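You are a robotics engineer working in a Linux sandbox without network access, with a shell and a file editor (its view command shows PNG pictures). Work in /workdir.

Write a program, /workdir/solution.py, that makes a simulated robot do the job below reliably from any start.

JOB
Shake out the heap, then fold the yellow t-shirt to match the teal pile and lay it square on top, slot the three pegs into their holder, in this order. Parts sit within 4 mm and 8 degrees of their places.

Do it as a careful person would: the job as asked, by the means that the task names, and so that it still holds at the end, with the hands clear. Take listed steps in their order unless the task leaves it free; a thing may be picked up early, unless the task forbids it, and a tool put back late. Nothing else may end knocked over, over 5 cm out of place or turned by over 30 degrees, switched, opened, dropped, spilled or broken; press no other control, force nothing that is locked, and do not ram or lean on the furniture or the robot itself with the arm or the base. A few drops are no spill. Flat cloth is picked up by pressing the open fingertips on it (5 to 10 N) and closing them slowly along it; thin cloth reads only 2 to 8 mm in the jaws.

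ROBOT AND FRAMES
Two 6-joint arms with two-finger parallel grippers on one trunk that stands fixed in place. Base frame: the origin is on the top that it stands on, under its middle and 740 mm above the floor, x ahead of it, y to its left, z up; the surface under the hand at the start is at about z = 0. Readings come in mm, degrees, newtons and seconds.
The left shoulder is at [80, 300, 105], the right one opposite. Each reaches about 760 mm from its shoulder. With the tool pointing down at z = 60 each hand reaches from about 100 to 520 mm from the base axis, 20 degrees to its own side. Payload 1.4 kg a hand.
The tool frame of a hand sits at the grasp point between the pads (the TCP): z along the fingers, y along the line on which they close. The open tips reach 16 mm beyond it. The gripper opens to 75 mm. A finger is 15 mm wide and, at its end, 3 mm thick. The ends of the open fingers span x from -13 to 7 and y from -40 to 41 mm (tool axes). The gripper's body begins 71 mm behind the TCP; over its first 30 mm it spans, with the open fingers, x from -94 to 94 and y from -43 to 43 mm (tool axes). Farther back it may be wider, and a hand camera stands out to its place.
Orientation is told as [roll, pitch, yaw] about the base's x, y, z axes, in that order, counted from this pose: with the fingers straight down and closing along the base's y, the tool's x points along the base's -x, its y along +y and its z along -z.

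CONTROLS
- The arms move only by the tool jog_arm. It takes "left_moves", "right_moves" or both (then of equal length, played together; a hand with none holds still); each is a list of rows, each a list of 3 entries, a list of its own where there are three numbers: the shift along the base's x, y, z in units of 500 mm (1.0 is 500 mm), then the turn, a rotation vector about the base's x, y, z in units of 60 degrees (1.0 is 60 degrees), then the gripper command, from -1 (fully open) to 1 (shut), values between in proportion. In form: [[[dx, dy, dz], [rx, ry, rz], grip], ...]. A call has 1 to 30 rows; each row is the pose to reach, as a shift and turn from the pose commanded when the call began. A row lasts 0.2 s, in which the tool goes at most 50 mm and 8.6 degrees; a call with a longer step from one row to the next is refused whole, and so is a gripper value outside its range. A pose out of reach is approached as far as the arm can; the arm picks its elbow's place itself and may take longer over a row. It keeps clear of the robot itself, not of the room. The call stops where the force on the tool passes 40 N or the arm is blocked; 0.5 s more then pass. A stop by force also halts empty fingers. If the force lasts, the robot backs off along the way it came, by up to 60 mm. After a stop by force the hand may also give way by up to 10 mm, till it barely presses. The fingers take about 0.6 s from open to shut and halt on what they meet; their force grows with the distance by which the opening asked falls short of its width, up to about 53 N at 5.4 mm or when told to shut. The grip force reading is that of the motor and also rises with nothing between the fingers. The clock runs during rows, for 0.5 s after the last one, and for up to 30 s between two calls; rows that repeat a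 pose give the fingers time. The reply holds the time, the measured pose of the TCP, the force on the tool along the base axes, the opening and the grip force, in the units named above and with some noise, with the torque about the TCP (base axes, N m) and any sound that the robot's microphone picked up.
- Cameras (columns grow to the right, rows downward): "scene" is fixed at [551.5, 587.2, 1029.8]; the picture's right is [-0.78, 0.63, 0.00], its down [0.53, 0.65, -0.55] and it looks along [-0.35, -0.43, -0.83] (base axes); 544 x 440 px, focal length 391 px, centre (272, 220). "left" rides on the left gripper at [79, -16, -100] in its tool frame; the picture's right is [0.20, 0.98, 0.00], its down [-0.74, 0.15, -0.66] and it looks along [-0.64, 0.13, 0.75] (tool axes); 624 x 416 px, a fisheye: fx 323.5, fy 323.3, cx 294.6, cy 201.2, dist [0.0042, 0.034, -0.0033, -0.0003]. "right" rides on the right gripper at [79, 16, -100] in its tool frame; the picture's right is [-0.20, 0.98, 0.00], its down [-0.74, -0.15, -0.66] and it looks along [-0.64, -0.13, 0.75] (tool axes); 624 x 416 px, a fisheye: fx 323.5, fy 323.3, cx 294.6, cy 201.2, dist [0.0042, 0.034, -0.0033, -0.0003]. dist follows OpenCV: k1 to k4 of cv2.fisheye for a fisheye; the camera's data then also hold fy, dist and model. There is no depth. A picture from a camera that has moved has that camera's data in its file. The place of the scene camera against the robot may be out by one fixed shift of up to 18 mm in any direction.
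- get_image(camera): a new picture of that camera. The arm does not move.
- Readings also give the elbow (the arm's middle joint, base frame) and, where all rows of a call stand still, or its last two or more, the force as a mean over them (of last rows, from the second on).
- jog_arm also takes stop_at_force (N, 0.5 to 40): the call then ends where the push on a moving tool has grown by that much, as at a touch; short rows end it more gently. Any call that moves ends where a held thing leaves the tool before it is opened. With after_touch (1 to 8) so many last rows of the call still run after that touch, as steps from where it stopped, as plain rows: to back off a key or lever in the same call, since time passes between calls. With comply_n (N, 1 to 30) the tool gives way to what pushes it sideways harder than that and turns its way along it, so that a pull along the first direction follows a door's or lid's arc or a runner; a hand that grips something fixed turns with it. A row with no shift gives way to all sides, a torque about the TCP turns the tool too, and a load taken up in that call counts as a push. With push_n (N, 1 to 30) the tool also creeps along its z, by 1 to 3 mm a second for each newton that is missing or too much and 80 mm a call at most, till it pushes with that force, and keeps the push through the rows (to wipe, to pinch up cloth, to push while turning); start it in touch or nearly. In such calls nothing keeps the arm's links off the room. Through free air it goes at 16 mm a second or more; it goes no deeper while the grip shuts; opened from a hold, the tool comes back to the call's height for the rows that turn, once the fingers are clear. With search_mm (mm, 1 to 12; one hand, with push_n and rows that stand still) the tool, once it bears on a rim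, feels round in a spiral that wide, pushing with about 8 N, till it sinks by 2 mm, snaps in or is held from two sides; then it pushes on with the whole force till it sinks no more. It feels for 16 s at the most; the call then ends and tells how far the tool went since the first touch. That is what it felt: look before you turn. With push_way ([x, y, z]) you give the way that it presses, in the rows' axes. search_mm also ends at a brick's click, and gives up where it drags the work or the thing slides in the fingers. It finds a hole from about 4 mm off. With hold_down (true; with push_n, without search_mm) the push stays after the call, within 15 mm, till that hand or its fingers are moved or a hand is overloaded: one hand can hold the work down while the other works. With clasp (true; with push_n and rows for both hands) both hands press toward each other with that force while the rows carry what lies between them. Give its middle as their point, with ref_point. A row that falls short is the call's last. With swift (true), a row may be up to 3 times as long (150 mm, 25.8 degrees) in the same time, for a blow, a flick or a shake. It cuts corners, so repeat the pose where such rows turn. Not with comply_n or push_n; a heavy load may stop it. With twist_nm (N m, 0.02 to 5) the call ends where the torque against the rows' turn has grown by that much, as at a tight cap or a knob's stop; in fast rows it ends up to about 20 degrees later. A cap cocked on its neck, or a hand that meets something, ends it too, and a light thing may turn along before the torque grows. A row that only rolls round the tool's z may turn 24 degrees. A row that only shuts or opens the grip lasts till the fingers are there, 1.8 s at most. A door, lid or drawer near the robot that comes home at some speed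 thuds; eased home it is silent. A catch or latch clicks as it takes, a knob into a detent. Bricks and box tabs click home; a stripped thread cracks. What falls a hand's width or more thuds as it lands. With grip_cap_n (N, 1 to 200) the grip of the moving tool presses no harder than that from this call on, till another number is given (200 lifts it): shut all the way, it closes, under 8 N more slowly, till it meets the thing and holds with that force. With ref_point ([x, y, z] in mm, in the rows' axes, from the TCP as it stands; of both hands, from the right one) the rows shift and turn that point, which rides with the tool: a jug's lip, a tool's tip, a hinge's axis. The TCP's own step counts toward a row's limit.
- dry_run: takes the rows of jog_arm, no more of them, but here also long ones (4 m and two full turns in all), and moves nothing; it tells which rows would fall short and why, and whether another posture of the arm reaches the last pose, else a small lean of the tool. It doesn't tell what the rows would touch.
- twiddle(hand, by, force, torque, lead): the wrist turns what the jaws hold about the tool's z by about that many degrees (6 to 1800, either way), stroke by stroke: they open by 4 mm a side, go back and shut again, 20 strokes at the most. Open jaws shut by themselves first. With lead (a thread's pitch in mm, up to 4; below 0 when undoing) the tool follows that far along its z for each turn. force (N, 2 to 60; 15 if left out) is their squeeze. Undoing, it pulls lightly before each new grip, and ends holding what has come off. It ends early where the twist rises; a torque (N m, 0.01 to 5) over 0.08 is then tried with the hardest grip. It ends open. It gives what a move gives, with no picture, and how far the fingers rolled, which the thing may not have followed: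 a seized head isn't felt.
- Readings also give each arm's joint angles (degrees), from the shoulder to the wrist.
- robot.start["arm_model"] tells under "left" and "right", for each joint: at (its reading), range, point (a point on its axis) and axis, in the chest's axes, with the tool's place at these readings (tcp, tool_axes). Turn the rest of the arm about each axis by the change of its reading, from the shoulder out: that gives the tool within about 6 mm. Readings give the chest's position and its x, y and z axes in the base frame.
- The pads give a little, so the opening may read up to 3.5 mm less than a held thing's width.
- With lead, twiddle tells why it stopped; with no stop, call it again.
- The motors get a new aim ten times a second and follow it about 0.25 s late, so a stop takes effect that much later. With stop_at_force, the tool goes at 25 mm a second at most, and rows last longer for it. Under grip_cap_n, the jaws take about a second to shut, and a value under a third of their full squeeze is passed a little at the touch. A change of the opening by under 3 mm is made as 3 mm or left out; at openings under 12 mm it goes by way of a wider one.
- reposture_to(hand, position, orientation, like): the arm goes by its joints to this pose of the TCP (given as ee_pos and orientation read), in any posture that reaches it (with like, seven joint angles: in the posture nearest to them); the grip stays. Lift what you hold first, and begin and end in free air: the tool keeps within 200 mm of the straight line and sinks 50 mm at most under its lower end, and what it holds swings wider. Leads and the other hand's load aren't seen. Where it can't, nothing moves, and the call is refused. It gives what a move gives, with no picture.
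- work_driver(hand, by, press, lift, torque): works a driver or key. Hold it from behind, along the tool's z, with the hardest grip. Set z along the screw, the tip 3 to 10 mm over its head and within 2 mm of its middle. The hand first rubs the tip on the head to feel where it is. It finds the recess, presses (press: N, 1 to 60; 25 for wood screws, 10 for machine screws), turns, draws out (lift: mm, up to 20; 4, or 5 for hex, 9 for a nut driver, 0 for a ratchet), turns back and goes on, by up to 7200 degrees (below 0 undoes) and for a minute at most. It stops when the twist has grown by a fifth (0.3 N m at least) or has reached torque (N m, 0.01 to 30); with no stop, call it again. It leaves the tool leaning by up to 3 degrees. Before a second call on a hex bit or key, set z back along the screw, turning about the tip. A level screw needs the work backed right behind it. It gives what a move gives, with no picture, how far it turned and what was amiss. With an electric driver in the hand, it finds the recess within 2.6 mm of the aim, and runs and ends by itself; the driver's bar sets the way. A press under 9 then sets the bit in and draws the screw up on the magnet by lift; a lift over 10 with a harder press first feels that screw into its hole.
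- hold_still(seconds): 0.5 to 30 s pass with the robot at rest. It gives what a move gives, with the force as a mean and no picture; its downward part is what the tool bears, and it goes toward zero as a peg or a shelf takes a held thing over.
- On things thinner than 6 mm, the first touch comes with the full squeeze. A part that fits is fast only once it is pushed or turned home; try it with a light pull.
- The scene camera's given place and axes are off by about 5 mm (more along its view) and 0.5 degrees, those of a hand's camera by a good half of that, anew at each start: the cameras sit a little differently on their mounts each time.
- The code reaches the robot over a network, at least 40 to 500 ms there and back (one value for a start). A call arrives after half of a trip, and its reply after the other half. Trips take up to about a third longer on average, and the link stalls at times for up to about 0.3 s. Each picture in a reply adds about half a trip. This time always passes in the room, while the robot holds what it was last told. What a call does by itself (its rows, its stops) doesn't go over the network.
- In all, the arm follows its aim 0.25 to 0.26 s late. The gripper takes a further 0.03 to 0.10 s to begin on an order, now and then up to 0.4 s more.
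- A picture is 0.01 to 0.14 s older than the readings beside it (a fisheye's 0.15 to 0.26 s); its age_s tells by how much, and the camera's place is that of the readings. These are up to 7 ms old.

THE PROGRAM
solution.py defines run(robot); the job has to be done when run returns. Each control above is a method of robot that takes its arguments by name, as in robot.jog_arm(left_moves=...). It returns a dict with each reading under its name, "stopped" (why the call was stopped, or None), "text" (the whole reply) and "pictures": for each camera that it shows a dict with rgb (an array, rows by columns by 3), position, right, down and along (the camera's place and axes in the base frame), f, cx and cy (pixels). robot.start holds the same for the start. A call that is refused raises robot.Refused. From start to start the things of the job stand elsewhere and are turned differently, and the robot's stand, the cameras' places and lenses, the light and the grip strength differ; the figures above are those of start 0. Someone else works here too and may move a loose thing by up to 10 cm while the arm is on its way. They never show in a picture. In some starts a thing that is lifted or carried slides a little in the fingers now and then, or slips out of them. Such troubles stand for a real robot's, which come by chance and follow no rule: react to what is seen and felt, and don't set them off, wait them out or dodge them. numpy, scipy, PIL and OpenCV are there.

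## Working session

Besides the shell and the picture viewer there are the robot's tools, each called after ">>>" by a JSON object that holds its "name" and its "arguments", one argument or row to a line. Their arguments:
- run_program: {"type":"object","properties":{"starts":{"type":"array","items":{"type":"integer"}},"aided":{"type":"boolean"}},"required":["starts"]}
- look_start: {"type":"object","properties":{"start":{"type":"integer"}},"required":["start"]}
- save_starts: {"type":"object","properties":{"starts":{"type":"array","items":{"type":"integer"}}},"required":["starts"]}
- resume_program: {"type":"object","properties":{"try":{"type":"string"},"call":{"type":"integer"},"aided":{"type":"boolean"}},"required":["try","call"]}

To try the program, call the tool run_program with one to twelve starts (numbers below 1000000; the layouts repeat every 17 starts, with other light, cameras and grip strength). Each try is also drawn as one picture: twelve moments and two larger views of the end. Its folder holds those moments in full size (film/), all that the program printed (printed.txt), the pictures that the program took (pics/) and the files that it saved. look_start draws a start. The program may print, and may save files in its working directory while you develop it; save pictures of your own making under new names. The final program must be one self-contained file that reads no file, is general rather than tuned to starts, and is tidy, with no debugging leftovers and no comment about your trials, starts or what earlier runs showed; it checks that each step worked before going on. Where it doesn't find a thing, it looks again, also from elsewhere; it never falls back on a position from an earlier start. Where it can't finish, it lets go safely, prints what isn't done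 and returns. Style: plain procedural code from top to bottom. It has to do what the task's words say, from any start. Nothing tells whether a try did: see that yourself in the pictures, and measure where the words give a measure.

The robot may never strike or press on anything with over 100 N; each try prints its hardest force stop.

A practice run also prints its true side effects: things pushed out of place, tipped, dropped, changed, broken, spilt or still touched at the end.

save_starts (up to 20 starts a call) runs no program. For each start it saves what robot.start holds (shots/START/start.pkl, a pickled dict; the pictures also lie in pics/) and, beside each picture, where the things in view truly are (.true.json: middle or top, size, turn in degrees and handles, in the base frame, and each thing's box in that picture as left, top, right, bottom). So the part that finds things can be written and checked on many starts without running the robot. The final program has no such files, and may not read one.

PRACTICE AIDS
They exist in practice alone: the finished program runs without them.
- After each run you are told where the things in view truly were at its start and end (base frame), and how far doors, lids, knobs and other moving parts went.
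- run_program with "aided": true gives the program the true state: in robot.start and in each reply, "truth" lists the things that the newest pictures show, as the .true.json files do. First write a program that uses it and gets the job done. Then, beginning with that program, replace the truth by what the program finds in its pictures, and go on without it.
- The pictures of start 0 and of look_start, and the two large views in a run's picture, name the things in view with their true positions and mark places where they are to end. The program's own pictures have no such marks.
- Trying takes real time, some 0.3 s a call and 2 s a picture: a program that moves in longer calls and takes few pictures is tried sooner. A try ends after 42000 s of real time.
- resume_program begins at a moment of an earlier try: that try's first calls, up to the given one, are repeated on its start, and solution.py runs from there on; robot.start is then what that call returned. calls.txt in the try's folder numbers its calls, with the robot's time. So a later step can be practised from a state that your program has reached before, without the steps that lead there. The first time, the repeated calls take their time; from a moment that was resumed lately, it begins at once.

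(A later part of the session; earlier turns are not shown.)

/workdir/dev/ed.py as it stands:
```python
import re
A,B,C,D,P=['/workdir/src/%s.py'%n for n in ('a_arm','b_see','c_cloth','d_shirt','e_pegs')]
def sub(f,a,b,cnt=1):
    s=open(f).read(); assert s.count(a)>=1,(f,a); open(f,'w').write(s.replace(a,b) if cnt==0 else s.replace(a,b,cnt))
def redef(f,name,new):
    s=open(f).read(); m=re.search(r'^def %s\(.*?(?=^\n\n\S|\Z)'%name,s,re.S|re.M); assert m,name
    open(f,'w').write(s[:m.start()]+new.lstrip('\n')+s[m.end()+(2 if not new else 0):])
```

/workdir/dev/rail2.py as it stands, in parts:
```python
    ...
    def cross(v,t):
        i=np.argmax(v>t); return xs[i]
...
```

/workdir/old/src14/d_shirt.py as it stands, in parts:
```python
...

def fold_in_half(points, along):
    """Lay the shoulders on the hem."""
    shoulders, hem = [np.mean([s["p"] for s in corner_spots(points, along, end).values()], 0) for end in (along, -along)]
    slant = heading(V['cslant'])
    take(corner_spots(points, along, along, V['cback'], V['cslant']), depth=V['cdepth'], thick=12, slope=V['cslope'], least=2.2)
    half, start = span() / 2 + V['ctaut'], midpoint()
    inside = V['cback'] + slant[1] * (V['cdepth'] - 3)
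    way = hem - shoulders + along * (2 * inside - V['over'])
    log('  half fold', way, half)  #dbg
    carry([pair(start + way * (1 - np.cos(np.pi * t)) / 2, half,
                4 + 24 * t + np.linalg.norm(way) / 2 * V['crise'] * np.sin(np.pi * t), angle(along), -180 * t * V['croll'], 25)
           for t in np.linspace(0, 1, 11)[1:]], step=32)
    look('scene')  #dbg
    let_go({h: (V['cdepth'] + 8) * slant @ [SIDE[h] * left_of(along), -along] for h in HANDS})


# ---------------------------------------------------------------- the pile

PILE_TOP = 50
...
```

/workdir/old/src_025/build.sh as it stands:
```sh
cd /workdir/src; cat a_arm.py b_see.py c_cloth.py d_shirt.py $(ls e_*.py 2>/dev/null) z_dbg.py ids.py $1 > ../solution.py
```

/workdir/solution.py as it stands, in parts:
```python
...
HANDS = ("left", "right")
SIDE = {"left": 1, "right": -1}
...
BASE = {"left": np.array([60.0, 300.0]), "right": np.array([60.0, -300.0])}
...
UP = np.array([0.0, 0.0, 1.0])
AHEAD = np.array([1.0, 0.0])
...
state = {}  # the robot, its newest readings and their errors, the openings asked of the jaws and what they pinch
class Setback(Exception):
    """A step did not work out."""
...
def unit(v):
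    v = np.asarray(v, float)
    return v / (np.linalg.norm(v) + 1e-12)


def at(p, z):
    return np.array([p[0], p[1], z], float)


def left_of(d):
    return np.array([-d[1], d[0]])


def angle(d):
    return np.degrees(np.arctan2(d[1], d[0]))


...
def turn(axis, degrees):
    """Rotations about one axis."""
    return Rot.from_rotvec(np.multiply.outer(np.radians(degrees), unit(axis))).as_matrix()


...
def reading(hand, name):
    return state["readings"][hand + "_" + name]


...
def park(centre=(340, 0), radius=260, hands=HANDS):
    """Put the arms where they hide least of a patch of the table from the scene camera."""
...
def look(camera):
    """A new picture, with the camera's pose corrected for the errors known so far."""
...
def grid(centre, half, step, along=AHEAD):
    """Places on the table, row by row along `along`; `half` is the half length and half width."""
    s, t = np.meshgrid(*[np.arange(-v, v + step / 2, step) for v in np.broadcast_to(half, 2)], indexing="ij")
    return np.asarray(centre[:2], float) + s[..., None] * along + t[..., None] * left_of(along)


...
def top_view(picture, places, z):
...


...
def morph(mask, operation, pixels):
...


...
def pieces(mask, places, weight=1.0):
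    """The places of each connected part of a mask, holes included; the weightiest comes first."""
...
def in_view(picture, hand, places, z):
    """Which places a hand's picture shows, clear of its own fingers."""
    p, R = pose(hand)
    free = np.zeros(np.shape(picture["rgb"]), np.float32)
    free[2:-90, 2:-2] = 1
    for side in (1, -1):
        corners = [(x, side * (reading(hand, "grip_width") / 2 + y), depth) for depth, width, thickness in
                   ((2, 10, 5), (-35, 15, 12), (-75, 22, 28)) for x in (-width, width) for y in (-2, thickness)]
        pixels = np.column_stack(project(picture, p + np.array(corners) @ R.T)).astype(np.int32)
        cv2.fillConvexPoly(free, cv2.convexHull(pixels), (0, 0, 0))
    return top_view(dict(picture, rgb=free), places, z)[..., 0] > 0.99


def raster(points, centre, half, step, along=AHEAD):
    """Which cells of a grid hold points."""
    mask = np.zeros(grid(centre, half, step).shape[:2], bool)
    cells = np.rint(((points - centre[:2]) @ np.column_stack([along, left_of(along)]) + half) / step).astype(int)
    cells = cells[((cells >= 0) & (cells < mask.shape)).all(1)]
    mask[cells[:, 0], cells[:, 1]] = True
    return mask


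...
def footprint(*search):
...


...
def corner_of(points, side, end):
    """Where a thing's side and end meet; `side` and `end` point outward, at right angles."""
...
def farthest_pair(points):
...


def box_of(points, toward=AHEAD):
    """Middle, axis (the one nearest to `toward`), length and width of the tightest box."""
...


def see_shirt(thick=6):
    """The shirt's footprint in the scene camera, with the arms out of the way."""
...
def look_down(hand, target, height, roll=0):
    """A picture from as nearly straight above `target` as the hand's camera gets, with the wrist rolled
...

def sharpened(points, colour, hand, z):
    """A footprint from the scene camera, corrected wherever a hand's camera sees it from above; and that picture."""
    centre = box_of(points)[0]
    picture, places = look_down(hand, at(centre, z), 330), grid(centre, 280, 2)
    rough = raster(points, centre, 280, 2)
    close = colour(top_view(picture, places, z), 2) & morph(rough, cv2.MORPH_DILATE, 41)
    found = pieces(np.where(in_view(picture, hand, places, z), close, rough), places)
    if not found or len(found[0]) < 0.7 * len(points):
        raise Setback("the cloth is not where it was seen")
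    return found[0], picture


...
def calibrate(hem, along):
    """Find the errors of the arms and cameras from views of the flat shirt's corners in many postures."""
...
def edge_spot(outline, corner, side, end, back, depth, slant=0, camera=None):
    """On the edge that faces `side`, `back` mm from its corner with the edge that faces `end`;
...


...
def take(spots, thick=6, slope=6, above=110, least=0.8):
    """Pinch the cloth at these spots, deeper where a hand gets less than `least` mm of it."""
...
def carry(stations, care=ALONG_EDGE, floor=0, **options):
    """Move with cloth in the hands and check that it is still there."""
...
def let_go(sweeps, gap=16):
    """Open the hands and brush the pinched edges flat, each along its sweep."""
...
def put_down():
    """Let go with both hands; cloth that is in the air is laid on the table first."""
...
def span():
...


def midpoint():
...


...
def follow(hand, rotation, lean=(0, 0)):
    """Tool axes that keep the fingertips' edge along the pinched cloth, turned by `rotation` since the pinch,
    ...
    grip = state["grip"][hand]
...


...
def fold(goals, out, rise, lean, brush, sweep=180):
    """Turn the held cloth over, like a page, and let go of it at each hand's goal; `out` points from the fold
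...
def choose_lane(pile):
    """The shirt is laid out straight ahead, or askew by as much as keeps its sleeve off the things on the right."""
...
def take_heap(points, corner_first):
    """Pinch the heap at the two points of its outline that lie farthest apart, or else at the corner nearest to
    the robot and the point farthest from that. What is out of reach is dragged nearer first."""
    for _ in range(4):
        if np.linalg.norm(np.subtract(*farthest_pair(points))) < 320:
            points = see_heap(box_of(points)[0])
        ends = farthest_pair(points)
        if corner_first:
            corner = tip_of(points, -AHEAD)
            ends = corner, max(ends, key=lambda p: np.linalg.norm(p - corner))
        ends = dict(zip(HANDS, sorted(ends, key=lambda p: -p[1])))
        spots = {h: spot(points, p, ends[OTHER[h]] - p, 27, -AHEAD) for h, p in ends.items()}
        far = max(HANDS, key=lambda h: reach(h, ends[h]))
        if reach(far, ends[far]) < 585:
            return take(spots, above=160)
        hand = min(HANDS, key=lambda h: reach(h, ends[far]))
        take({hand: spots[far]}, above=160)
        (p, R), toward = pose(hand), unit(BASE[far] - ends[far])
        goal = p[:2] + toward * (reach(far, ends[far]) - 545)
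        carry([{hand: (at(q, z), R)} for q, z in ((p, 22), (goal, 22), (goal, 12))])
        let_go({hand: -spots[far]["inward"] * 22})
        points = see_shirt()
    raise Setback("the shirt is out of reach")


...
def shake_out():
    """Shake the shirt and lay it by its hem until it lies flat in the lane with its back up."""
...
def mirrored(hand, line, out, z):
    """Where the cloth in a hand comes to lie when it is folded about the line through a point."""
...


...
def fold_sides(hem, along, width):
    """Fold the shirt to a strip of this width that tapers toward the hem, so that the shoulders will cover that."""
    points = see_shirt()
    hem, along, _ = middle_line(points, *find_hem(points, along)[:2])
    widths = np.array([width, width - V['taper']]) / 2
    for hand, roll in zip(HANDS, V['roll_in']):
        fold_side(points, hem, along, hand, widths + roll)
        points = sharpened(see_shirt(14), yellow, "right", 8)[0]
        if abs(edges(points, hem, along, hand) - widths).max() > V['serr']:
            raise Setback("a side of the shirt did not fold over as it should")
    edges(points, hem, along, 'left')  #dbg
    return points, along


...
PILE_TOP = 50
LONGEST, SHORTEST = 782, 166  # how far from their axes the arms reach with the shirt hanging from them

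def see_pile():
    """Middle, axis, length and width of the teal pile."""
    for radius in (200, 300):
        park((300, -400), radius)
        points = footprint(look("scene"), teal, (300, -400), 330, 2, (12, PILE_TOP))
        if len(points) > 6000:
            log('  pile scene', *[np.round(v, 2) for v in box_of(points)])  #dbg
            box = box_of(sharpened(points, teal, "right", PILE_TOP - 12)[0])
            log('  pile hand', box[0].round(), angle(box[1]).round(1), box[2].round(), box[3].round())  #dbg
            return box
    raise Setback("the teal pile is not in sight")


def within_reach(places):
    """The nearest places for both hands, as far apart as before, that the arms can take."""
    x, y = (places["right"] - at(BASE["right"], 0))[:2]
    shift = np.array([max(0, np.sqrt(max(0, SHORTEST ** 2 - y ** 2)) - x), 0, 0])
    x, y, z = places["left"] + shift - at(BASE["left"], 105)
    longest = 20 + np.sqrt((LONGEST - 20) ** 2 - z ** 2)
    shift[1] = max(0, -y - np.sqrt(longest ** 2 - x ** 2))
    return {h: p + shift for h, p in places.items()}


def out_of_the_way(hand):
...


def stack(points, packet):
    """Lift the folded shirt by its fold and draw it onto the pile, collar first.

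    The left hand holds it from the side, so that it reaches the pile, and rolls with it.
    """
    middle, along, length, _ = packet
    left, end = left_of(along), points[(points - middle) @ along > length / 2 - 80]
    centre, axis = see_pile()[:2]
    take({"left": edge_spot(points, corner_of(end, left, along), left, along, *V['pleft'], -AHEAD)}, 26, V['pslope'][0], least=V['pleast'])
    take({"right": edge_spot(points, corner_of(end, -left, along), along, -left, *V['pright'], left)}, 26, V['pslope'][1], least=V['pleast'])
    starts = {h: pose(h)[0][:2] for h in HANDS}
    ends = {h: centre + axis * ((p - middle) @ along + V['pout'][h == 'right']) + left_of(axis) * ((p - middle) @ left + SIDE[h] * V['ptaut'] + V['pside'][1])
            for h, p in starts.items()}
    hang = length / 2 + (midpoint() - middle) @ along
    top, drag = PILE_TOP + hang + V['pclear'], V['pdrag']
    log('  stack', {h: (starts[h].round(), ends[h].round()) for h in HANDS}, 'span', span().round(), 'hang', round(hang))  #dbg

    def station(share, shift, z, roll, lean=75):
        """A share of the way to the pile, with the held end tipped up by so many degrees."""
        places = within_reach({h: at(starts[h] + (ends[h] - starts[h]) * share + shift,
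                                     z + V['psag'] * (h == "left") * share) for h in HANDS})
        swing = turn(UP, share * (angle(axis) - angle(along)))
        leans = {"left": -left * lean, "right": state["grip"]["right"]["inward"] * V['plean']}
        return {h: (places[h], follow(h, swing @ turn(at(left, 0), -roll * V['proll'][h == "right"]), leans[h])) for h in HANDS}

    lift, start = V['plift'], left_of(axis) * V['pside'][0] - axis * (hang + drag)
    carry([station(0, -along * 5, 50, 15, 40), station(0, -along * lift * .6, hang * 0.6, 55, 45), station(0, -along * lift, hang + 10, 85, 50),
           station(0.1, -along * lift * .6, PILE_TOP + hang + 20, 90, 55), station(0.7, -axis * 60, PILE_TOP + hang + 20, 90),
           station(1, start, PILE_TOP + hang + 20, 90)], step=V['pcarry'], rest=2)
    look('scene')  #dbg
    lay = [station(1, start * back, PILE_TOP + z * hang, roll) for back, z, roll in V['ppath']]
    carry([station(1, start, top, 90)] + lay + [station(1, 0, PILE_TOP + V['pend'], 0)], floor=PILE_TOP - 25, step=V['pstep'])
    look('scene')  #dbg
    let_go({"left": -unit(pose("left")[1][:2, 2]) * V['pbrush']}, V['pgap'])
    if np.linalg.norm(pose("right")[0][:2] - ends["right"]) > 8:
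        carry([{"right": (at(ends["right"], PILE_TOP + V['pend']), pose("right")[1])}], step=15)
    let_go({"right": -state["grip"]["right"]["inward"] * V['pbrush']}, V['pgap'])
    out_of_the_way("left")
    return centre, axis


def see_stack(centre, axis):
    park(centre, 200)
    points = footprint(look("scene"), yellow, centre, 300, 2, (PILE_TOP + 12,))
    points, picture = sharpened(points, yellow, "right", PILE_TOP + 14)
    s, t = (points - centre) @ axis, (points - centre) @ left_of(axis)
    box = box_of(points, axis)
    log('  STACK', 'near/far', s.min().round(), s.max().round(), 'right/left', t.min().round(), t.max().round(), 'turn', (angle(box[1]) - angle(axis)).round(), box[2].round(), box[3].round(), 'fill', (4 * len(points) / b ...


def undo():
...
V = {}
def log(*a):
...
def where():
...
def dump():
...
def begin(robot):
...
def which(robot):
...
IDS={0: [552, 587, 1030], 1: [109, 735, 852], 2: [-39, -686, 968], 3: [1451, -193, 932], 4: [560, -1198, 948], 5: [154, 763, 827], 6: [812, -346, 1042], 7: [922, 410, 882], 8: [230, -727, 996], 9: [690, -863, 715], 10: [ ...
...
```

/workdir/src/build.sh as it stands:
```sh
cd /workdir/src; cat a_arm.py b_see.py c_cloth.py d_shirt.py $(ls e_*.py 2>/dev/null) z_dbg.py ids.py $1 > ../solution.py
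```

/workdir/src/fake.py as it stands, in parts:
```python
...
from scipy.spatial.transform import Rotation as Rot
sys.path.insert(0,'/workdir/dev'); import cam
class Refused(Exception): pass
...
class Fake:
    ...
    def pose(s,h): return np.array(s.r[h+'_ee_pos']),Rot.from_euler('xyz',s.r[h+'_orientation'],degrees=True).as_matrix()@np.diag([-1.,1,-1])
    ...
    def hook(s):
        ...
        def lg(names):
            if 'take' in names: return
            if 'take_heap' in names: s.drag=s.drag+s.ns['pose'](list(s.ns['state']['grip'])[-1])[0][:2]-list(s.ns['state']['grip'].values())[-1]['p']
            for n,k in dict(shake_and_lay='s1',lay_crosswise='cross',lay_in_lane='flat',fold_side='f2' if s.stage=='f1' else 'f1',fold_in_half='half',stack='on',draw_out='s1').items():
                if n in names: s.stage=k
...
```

```bash
cd /workdir; cp -r src old/src_026; cat > /tmp/e.py <<'E'
import sys; sys.path.insert(0,'/workdir/dev')
from ed import *
sub(B,"cells = np.rint(((points - centre[:2]) @ np.column_stack([along, left_of(along)]) + half) / step).astype(int)",
 "cells = np.int32(np.floor(((points - centre[:2]) @ np.column_stack([along, left_of(along)]) + half) / step + 0.51))")
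sub(B,"for y in (-2, thickness)]","for y in (-4, thickness)]")
redef(B,'sharpened','''
def sharpened(points, colour, z, rolls=(0,)):
    """A footprint from the scene camera, corrected wherever the right hand's camera sees it from above."""
    centre = box_of(points)[0]
    places, mask = grid(centre, 280, 2), raster(points, centre, 280, 2)
    near = morph(mask, cv2.MORPH_DILATE, 41)
    for roll in rolls:
        picture = look_down("right", at(centre, z), 330, roll)
        mask = np.where(in_view(picture, "right", places, z), colour(top_view(picture, places, z), 2) & near, mask)
    found = pieces(mask, places)
    if not found or len(found[0]) < 0.6 * len(points):
        raise Setback("the cloth is not where it was seen")
    return found[0]
''')
sub(D,"""        if np.linalg.norm(np.subtract(*farthest_pair(points))) < 320:
""","""        if np.linalg.norm(np.subtract(*farthest_pair(points))) < 320 or not state["shaken"]:
""")
sub(D,'sharpened(see_shirt(14), yellow, "right", 8)[0]','sharpened(see_shirt(14), yellow, 8)')
sub(D,'box_of(sharpened(points, teal, "right", PILE_TOP - 12)[0])','box_of(sharpened(points, teal, PILE_TOP - 12, rolls))')
sub(D,'def see_pile():','def see_pile(rolls=(-70, 70)):')
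redef(D,'fold_in_half','''
def fold_in_half(points, along):
    """Lay the shoulders on the hem."""
    left, s = left_of(along), points @ along
    corners = {h: corner_of(points[s > s.max() - 90], SIDE[h] * left, along) for h in HANDS}
    take({h: edge_spot(points, corners[h], SIDE[h] * left, along, V['cback'], V['cdepth'], V['cslant'], -AHEAD)
          for h in HANDS}, 12, V['cslope'], least=V['cleast'])
    line = along * (np.mean(list(corners.values()), 0) @ along + np.percentile(s, 1) - V['over']) / 2
    sides = np.percentile(points[s < s.min() + 100] @ left, [1, 99])
    aside = V['centre'] * (sides.mean() - midpoint() @ left)
    log('  half', 'aside', aside.round(), 'span', span().round(), 'length', np.ptp(s).round(), 'line', (line @ along - s.min()).round())  #dbg
    goals = {h: mirrored(h, line, along, V['cend']) + at(left * (aside + SIDE[h] * V['ctaut']), 0) for h in HANDS}
    fold(goals, along, V['crise'], V['clean'], V['cbrush'], V['csweep'])
    points = sharpened(see_shirt(30), yellow, 16, (-70, 70))
    box = box_of(points, along)
    log('  packet', box[0].round(), angle(box[1]).round(1), box[2].round(), box[3].round(), 'fill', (4 * len(points) / box[2] / box[3]).round(2))  #dbg
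    return points, box
''')
redef(D,'is_neat','')
redef(D,'within_reach','''
def within_reach(places, hang):
    """The nearest places for both hands, as far apart as before, that the arms can take. Where the left arm
    is too short, the right hand rises, which swings the hanging end over to where it was wanted."""
    x, y = (places["right"] - at(BASE["right"], 0))[:2]
    shift = np.array([max(0, np.sqrt(max(0, SHORTEST ** 2 - y ** 2)) - x), 0, 0])
    x, y, z = places["left"] + shift - at(BASE["left"], 105)
    longest = 20 + np.sqrt((LONGEST - 20) ** 2 - z ** 2)
    shift[1] = max(0, -y - np.sqrt(longest ** 2 - x ** 2))
    across = places["right"] - places["left"]
    swing = turn(np.cross(across, UP), V['ptilt'] * np.degrees(shift[1] / hang))
    return {"left": places["left"] + shift, "right": places["left"] + shift + swing @ across}
''')
redef(D,'stack','''
def stack(points, packet):
    """Lift the folded shirt by its open end, which keeps all folds shut, and draw it onto the pile, fold first.

    The left hand holds it from the side, so that it reaches the pile, and rolls with it.
    """
    middle, along, length, _ = packet
    left, end = left_of(along), points[(points - middle) @ along < 80 - length / 2]
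    centre, axis = see_pile()[:2]
    take({"left": edge_spot(points, corner_of(end, left, -along), left, -along, *V['pleft'], -AHEAD)}, 26, V['pslope'][0], least=V['pleast'])
    faces = (-along, -left) if V['pmode'] == 'end' else (-left, -along)
    take({"right": edge_spot(points, corner_of(end, -left, -along), *faces, *V['pright'], V['pcam'] and np.array(V['pcam']))}, 26, V['pslope'][1], least=V['pleast'])
    starts = {h: pose(h)[0][:2] for h in HANDS}
    ends = {h: centre + axis * ((p - middle) @ along + V['pout'][h == 'right']) + left_of(axis) * ((p - middle) @ left + SIDE[h] * V['ptaut'] + V['pside'])
            for h, p in starts.items()}
    hang = length / 2 - (midpoint() - middle) @ along
    log('  stack', {h: (starts[h].round(), ends[h].round(), reading(h, 'grip_width')) for h in HANDS}, 'span', span().round(), 'hang', round(hang))  #dbg

    def station(share, shift, z, roll, lean=75):
        """A share of the way to the pile, with the held end tipped up by so many degrees."""
        places = within_reach({h: at(starts[h] + (ends[h] - starts[h]) * share + shift,
                                     z + V['psag'] * (h == "left") * share) for h in HANDS}, hang)
        swing = turn(UP, share * (angle(axis) - angle(along)))
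        leans = {"left": -left * lean, "right": state["grip"]["right"]["inward"] * V['plean']}
        return {h: (places[h], follow(h, swing @ turn(at(left, 0), roll * V['proll'][h == "right"]), leans[h])) for h in HANDS}

    lift, start, high = V['plift'], axis * (hang + V['pdrag']), PILE_TOP + hang + 25
    carry([station(0, along * 8, 50, 15, 40), station(0, along * lift * .4, hang * 0.6, 55, 45), station(0, along * lift, hang + 10, 85, 50),
           station(0.15, along * lift * 1.2, high, 90, 55), station(0.7, start * .8, high, 90),
           station(1, start, high, 90)], step=V['pcarry'], rest=2)
    look('scene'); look('right')  #dbg
    lay = [station(1, start * back, PILE_TOP + z * hang, roll) for back, z, roll in V['ppath']]
    carry([station(1, start, PILE_TOP + hang + V['pclear'], 90)] + lay + [station(1, 0, PILE_TOP + V['pend'], 0)], floor=PILE_TOP - 25, step=V['pstep'])
    look('scene')  #dbg
    let_go({"left": -unit(pose("left")[1][:2, 2]) * V['pbrush']}, V['pgap'])
    let_go({"right": -state["grip"]["right"]["inward"] * V['pbrush']}, V['pgap'])
    out_of_the_way("left")
    return centre, axis
''')
redef(D,'see_stack','''
def see_stack(centre, axis):
    park(centre, 200)
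    points = footprint(look("scene"), yellow, centre, 300, 2, (PILE_TOP + 8, PILE_TOP + 20))
    points = sharpened(points, yellow, PILE_TOP + 14, (-70, 70))
    s, t = (points - centre) @ axis, (points - centre) @ left_of(axis)
    box = box_of(points, axis)
    log('  STACK', 'near/far', s.min().round(), s.max().round(), 'right/left', t.min().round(), t.max().round(), 'turn', (angle(box[1]) - angle(axis)).round(), box[2].round(), box[3].round(), 'fill', (4 * len(points) / box[2] / box[3]).round(2))  #dbg
''')
E
python /tmp/e.py
cat > src/job28.py <<'E'
def job():
    state['pile'] = see_pile(())[0]
    choose_lane(state['pile'])
    try:
        hem, along = shake_out()
        calibrate(hem, along)
        points, along = fold_sides(hem, along, V['width'])
        points, packet = fold_in_half(points, along); V['pics'] = V['pics2']
        see_stack(*stack(points, packet))
    except Setback as e:
        log('STOPPED', e); print('STOPPED', e); look('scene'); put_down(); park()
def run(robot):
    begin(robot); V.update(VAR[which(robot)]); log(V)
    try: job()
    except Setback as e: log('STOPPED', e); print('STOPPED', e); park(); look('scene')
    finally: dump()
DEF = dict(trace=0, pics=0, pics2=1, pegs=0, tries=7, hemx=152, udepth=22,
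    views=((30, 110, 190, -70), (30, -110, 210, 70), (380, 110, 190, 70), (380, -110, 190, -70), (200, 0, 330, 0), (60, 0, 230, 0)),
    width=176, taper=4, slack=0, roll_in=(7, 4), rise=.75, lift=10, round=1, fstep=34, trail=40, brush=22, serr=70,
    over=0, cslant=35, cback=14, cdepth=27, cslope=12, cleast=2, crise=.65, cend=24, clean=20, csweep=180, cbrush=28, ctaut=0, centre=.8,
    pmode='end', pcam=None, pleft=(34, 30, 0), pright=(24, 32, 0), pslope=(35, 12), proll=(1, 0), pleast=4, pout=(0, 0), pside=0, ptaut=2, pclear=0, pdrag=0, psag=4, plean=10, pcarry=30, plift=100, ptilt=1,
    ppath=((.82, .88, 80), (.52, .63, 60), (.22, .32, 30), (.05, .14, 8)), pend=17, pstep=26, pbrush=36, pgap=18)
VAR = {i: dict(DEF) for i in IDS}
SIDEP = dict(pmode='side', pright=(34, 30, 0), pslope=(35, 30), plean=30, proll=(1, .3))
DIAG = dict(pmode='side', pright=(16, 34, 45), pslope=(35, 15), plean=15, proll=(1, .2))
for i, d in {
    1: dict(),
    4: dict(SIDEP),
    8: dict(DIAG),
    13: dict(SIDEP, proll=(.5, 0), pdrag=-15),
    15: dict(DIAG, over=-6),
    16: dict(over=-6, proll=(.6, 0), plean=35, pdrag=-10),
    2: dict(proll=(.6, 0), plean=35, pdrag=-15),
    7: dict(DIAG, proll=(.6, 0), pdrag=-10),
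    9: dict(SIDEP, taper=0, pleft=(40, 34, 0), pright=(40, 34, 0)),
    12: dict(pright=(22, 38, 0), pleft=(26, 34, 20)),
    14: dict(SIDEP, proll=(0, 0), pdrag=-25, pclear=-15),
    21: dict(DIAG, pleft=(16, 34, 45), pslope=(25, 15), over=6),
}.items(): VAR[i].update(d)
E
sh src/build.sh job28.py; sed -i 's/trace=0/trace=1/' solution.py; (python src/fake.py 1; grep -n "plan stack\|  stack" /tmp/fk/log.txt | cut -c1-260)
```

```text
calibration errors [0 0 0] [0 0 0] [0 0 0] [0 0 0] [ 0 -1  0] [0 0 0] [0 0 0] [-1  1  1] [-1  1  2] [-1  0  1] [-1  1  1] [-1 -2 -1] [-2  1  2] [0 1 1]
END 1 299.9 cpu 19 bad [] gap [(193.0, 27, 99, 66), (279.2, 27, 56, 48), (283.9, 20, 56, 52), (286.8, 28, 94, 88)]
477:    plan stack.take.pinch 0.11 l p[155  91   3] q[-33  17 127  51 -40 -11] x[-0.8  0.4  0.4] z[-0.5 -0.4 -0.7] s0 ex0
488:    plan stack.take.let_go 0.00 l p[155  83  14] q[-35  16 126  53 -40 -12] x[-0.8  0.4  0.4] z[-0.5 -0.4 -0.7] s0 ex0
489:    plan stack.take.let_go 0.00 l p[155  89  70] q[-34   8 120  67 -40 -11] x[-0.8  0.4  0.4] z[-0.5 -0.4 -0.7] s0 ex0
492:    plan stack.take.pinch 0.12 l p[155  93   3] q[-33  17 127  52 -40  -9] x[-0.8  0.4  0.4] z[-0.5 -0.4 -0.7] s0 ex0
502:    plan stack.take.let_go 0.00 l p[155  75  14] q[-36  16 125  53 -40 -13] x[-0.8  0.4  0.4] z[-0.5 -0.4 -0.7] s0 ex0
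503:    plan stack.take.let_go 0.00 l p[155  81  70] q[-35   9 119  66 -40 -12] x[-0.8  0.4  0.4] z[-0.5 -0.4 -0.7] s0 ex0
506:    plan stack.take.pinch 0.12 l p[155  92   3] q[-33  17 127  52 -40  -9] x[-0.8  0.4  0.4] z[-0.5 -0.4 -0.7] s0 ex0
515:    plan stack.take.pinch 0.04 r p[121 -73   3] q[ 83  -2 131  43 -11   1] x[-0.1 -1.  -0.1] z[ 0.2  0.1 -1. ] s0 ex0
521:    plan stack.take.pinch 0.06 r p[120 -68   3] q[ 83  -1 131  43 -10   1] x[-0.1 -1.  -0.1] z[ 0.2  0.1 -1. ] s0 ex0
527:    plan stack.take.let_go 0.00 r p[132 -68   9] q[ 80  -2 129  43 -10  -1] x[-0.1 -1.  -0.1] z[ 0.2  0.1 -1. ] s0 ex0
528:    plan stack.take.let_go 0.00 r p[126 -68  65] q[ 82  -7 121  56 -10   0] x[-0.1 -1.  -0.2] z[ 0.2  0.1 -1. ] s0 ex1
531:    plan stack.take.pinch 0.06 r p[120 -68   3] q[ 83  -1 131  42 -10   2] x[-0.1 -1.  -0.1] z[ 0.2  0.1 -1. ] s0 ex0
541:    plan stack.take.let_go 0.00 r p[139 -68   9] q[ 79  -2 129  43 -10  -3] x[-0.1 -1.  -0.1] z[ 0.2  0.1 -1. ] s0 ex0
542:    plan stack.take.let_go 0.00 r p[133 -68  65] q[ 80  -7 121  56 -10  -1] x[-0.2 -1.  -0.2] z[ 0.2  0.1 -1. ] s0 ex1
545:    plan stack.take.pinch 0.06 r p[120 -68   3] q[ 83  -1 131  42 -10   2] x[-0.1 -1.  -0.1] z[ 0.2  0.1 -1. ] s0 ex0
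554:  stack {'left': (array([155.,  49.]), array([ 191., -444.]), 3.9), 'right': (array([166., -68.]), array([ 214., -564.]), 3.9)} span 118.0 hang 189
555:    plan stack.carry.planned 0.01 l p[159  49  28] q[-38   9 130  41 -43 -30] x[-0.9  0.2  0.3] z[-0.4 -0.5 -0.7] s0 ex2 r p[170 -68  27] q[ 74   1 123  49 -10 -12] x[-0.1 -1.  -0.1] z[ 0.2  0.1 -1. ] s0 ex0
556:    plan stack.carry.planned 0.02 l p[163  49  50] q[-39  -1 131  42 -36 -43] x[-1.   0.1  0.3] z[-0.3 -0.5 -0.8] s0 ex5 r p[174 -68  50] q[ 72   3 116  58  -8 -18] x[-0. -1. -0.] z[ 0.1  0.  -1. ] s0 ex1
557:    plan stack.carry.planned 0.01 l p[179  49  82] q[-29   4 129  48 -51 -44] x[-0.8 -0.   0.6] z[-0.4 -0.7 -0.6] s0 ex1 r p[190 -68  82] q[ 71   3 109  64 -10 -20] x[ 0. -1. -0.] z[ 0.2  0.  -1. ] s0 ex0
558:    plan stack.carry.planned 0.04 l p[195  49 113] q[-24  10 123  60 -61 -45] x[-0.6 -0.1  0.8] z[-0.5 -0.7 -0.5] s0 ex7 r p[206 -68 113] q[ 68   3 101  71 -10 -23] x[ 0. -1. -0.] z[ 0.2  0.  -1. ] s0 ex0
559:    plan stack.carry.planned 0.11 l p[225  49 156] q[-20  14 115  74 -66 -50] x[-0.4 -0.2  0.9] z[-0.5 -0.8 -0.4] s0 ex10 r p[236 -68 156] q[ 63   5  90  78 -11 -27] x[ 0. -1. -0.] z[ 0.2  0.  -1. ] s0 ex1
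560:    plan stack.carry.planned 0.22 l p[255  49 199] q[-17  13 108  83 -70 -60] x[-0.2 -0.2  0.9] z[-0.4 -0.9 -0.3] s0 ex16 r p[266 -68 199] q[ 61   6  79  83 -15 -31] x[ 0. -1. -0.] z[ 0.3  0.  -0.9] s0 ex2
561:    plan stack.carry.planned 0.27 l p[268  12 231] q[-23  16  97  83 -71 -72] x[-0.2 -0.3  1. ] z[-0.4 -0.8 -0.3] s0 ex17 r p[ 280 -105  231] q[ 58  -1  82  83 -19 -36] x[ 0.  -1.  -0.1] z[ 0.4  0.1 -0.9] s0 ex3
562:    plan stack.carry.planned 0.32 l p[280 -25 264] q[-28  17  86  78 -72 -87] x[-0.2 -0.3  0.9] z[-0.4 -0.8 -0.3] s0 ex19 r p[ 293 -142  264] q[ 53  -8  82  83 -21 -43] x[ 0.  -1.  -0.1] z[ 0.5  0.1 -0.9] s0 ex4
563:    plan stack.carry.planned 0.33 l p[293 -89 265] q[ -35   25   75   67  -70 -103] x[-0.2 -0.3  0.9] z[-0.5 -0.8 -0.3] s0 ex20 r p[ 307 -207  264] q[ 40 -14  87  83 -18 -55] x[ 0. -1.  0.] z[ 0.5  0.  -0.9] s0 ex0
564:    plan stack.carry.planned 0.32 l p[ 306 -154  265] q[ -41   34   62   56  -67 -113] x[-0.3 -0.2  0.9] z[-0.5 -0.8 -0.3] s0 ex21 r p[ 321 -272  264] q[ 24 -16  89  83 -14 -70] x[ 0.  -1.   0.1] z[ 0.5 -0.1 -0.9] s0 ex4
565:    plan stack.carry.planned 0.45 l p[ 318 -218  266] q[ -45   46   45   48  -62 -114] x[-0.5 -0.1  0.9] z[-0.4 -0.8 -0.3] s0 ex29 r p[ 335 -336  264] q[  5 -15  87  83  -7 -86] x[-0.  -1.   0.1] z[ 0.4 -0.1 -0.9] s0 ex6
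566:    plan stack.carry.planned 0.82 l p[ 331 -282  266] q[ -50   53   35   31  -52 -113] x[-0.7 -0.   0.7] z[-0.3 -0.9 -0.3] s2 ex45 r p[ 350 -401  264] q[ -11  -10   83   83   -1 -101] x[-0.  -1.   0.1] z[ 0.4 -0.1 -0.9] s0 ex7
567:    plan stack.carry.planned 1.22 l p[ 355 -339  267] q[ -55   56   34   16  -31 -114] x[-0.8 -0.2  0.5] z[ 0.1 -1.  -0.2] s2 ex59 r p[ 375 -457  273] q[ -24   -2   74   83    7 -113] x[-0.  -1.   0.1] z[ 0.4 -0.1 -0.9] s0 ex6
568:    plan stack.carry.planned 1.64 l p[ 379 -395  268] q[ -61   66   29   -6   -5 -113] x[-0.8 -0.4  0.4] z[ 0.4 -0.9  0. ] s3 ex67 r p[ 401 -514  283] q[ -31    8   62   82    9 -113] x[-0.1 -1.   0.1] z[ 0.5 -0.1 -0.9] s0 ex12
577:    plan stack.carry.planned 0.24 l p[ 379 -397  259] q[ -63   65   39  -18    3 -113] x[-0.8 -0.4  0.4] z[ 0.5 -0.9  0.1] s1 ex23 r p[ 401 -516  274] q[ -32    9   63   82   10 -113] x[-0.1 -1.   0. ] z[ 0.5 -0.1 -0.9] s0 ex4
578:    plan stack.carry.planned 0.74 l p[ 379 -399  251] q[ -64   66   41  -25    7 -113] x[-0.8 -0.4  0.4] z[ 0.5 -0.8  0.1] s1 ex44 r p[ 401 -517  265] q[ -31   10   62   83    8 -113] x[-0.1 -1.   0. ] z[ 0.4 -0.1 -0.9] s0 ex8
579:    plan stack.carry.planned 1.46 l p[ 379 -400  243] q[ -68   71   37  -31   21 -114] x[-0.7 -0.5  0.5] z[ 0.7 -0.7  0.2] s1 ex63 r p[ 401 -519  255] q[ -32   10   65   81   10 -113] x[-0.1 -1.   0. ] z[ 0.4 -0.1 -0.9] s0 ex12
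580:    plan stack.carry.planned 1.20 l p[ 345 -420  220] q[ -70   74   37  -33   17 -113] x[-0.8 -0.5  0.4] z[ 0.6 -0.8  0.2] s1 ex55 r p[ 368 -539  222] q[ -33   10   70   83    2 -113] x[-0.2 -1.   0.1] z[ 0.3 -0.1 -1. ] s0 ex16
581:    plan stack.carry.planned 0.91 l p[ 317 -427  196] q[ -68   68   43  -23    0 -113] x[-0.9 -0.3  0.4] z[ 0.4 -0.9  0. ] s0 ex48 r p[ 340 -547  196] q[ -34   10   76   83   -3 -113] x[-0.2 -1.   0.1] z[ 0.1 -0.2 -1. ] s0 ex19
582:    plan stack.carry.planned 0.66 l p[ 289 -435  173] q[ -68   70   39  -14  -10 -114] x[-0.9 -0.2  0.4] z[ 0.2 -1.  -0.1] s1 ex36 r p[ 311 -554  169] q[ -39    7   86   78   -1 -113] x[-0.3 -1.   0.1] z[ 0.1 -0.1 -1. ] s0 ex22
583:    plan stack.carry.planned 0.37 l p[ 261 -438  144] q[ -69   70   41  -14  -14 -113] x[-0.9 -0.2  0.4] z[ 0.1 -1.  -0.1] s1 ex21 r p[ 283 -557  140] q[ -41    3   96   72   -4 -113] x[-0.3 -0.9  0.1] z[ 0.1 -0.1 -1. ] s0 ex24
584:    plan stack.carry.planned 0.28 l p[ 233 -440  114] q[ -70   72   45  -19  -16 -113] x[-0.9 -0.1  0.4] z[ 0.1 -1.  -0.1] s0 ex5 r p[ 255 -560  110] q[ -41   -1  108   65   -9 -113] x[-0.3 -0.9  0.2] z[-0.  -0.2 -1. ] s0 ex27
585:    plan stack.carry.planned 0.62 l p[ 201 -443   80] q[ -74   71   40    2  -10 -113] x[-0.9 -0.2  0.4] z[ 0.1 -0.9 -0.4] s1 ex19 r p[ 223 -563   76] q[ -52  -10  124   50    1 -113] x[-0.5 -0.9  0.1] z[ 0.2 -0.2 -1. ] s0 ex35
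586:    plan stack.carry.planned 0.81 l p[ 191 -444   71] q[ -77   72   33   14    0 -113] x[-0.9 -0.4  0.3] z[ 0.2 -0.9 -0.5] s3 ex28 r p[ 214 -564   67] q[ -54  -11  127   48    2 -113] x[-0.5 -0.9  0.1] z[ 0.2 -0.2 -1. ] s0 ex37
592:    plan stack.let_go.planned 0.36 l p[ 183 -409   82] q[ -71   67   42   13  -26 -113] x[-0.8 -0.1  0.5] z[-0.2 -0.9 -0.5] s0 ex19
593:    plan stack.let_go.planned 0.54 l p[ 181 -399  138] q[ -69   62   49   -1  -36 -110] x[-0.9  0.1  0.5] z[-0.3 -0.9 -0.3] s0 ex30
596:    plan stack.let_go.planned 0.02 r p[ 178 -564   73] q[ -58  -13  127   52    0 -113] x[-0.6 -0.8  0.1] z[ 0.1 -0.2 -1. ] s0 ex5
597:    plan stack.let_go.planned 0.04 r p[ 167 -564  129] q[ -59  -17  117   63   -1 -113] x[-0.6 -0.8  0.1] z[ 0.1 -0.2 -1. ] s0 ex7
```

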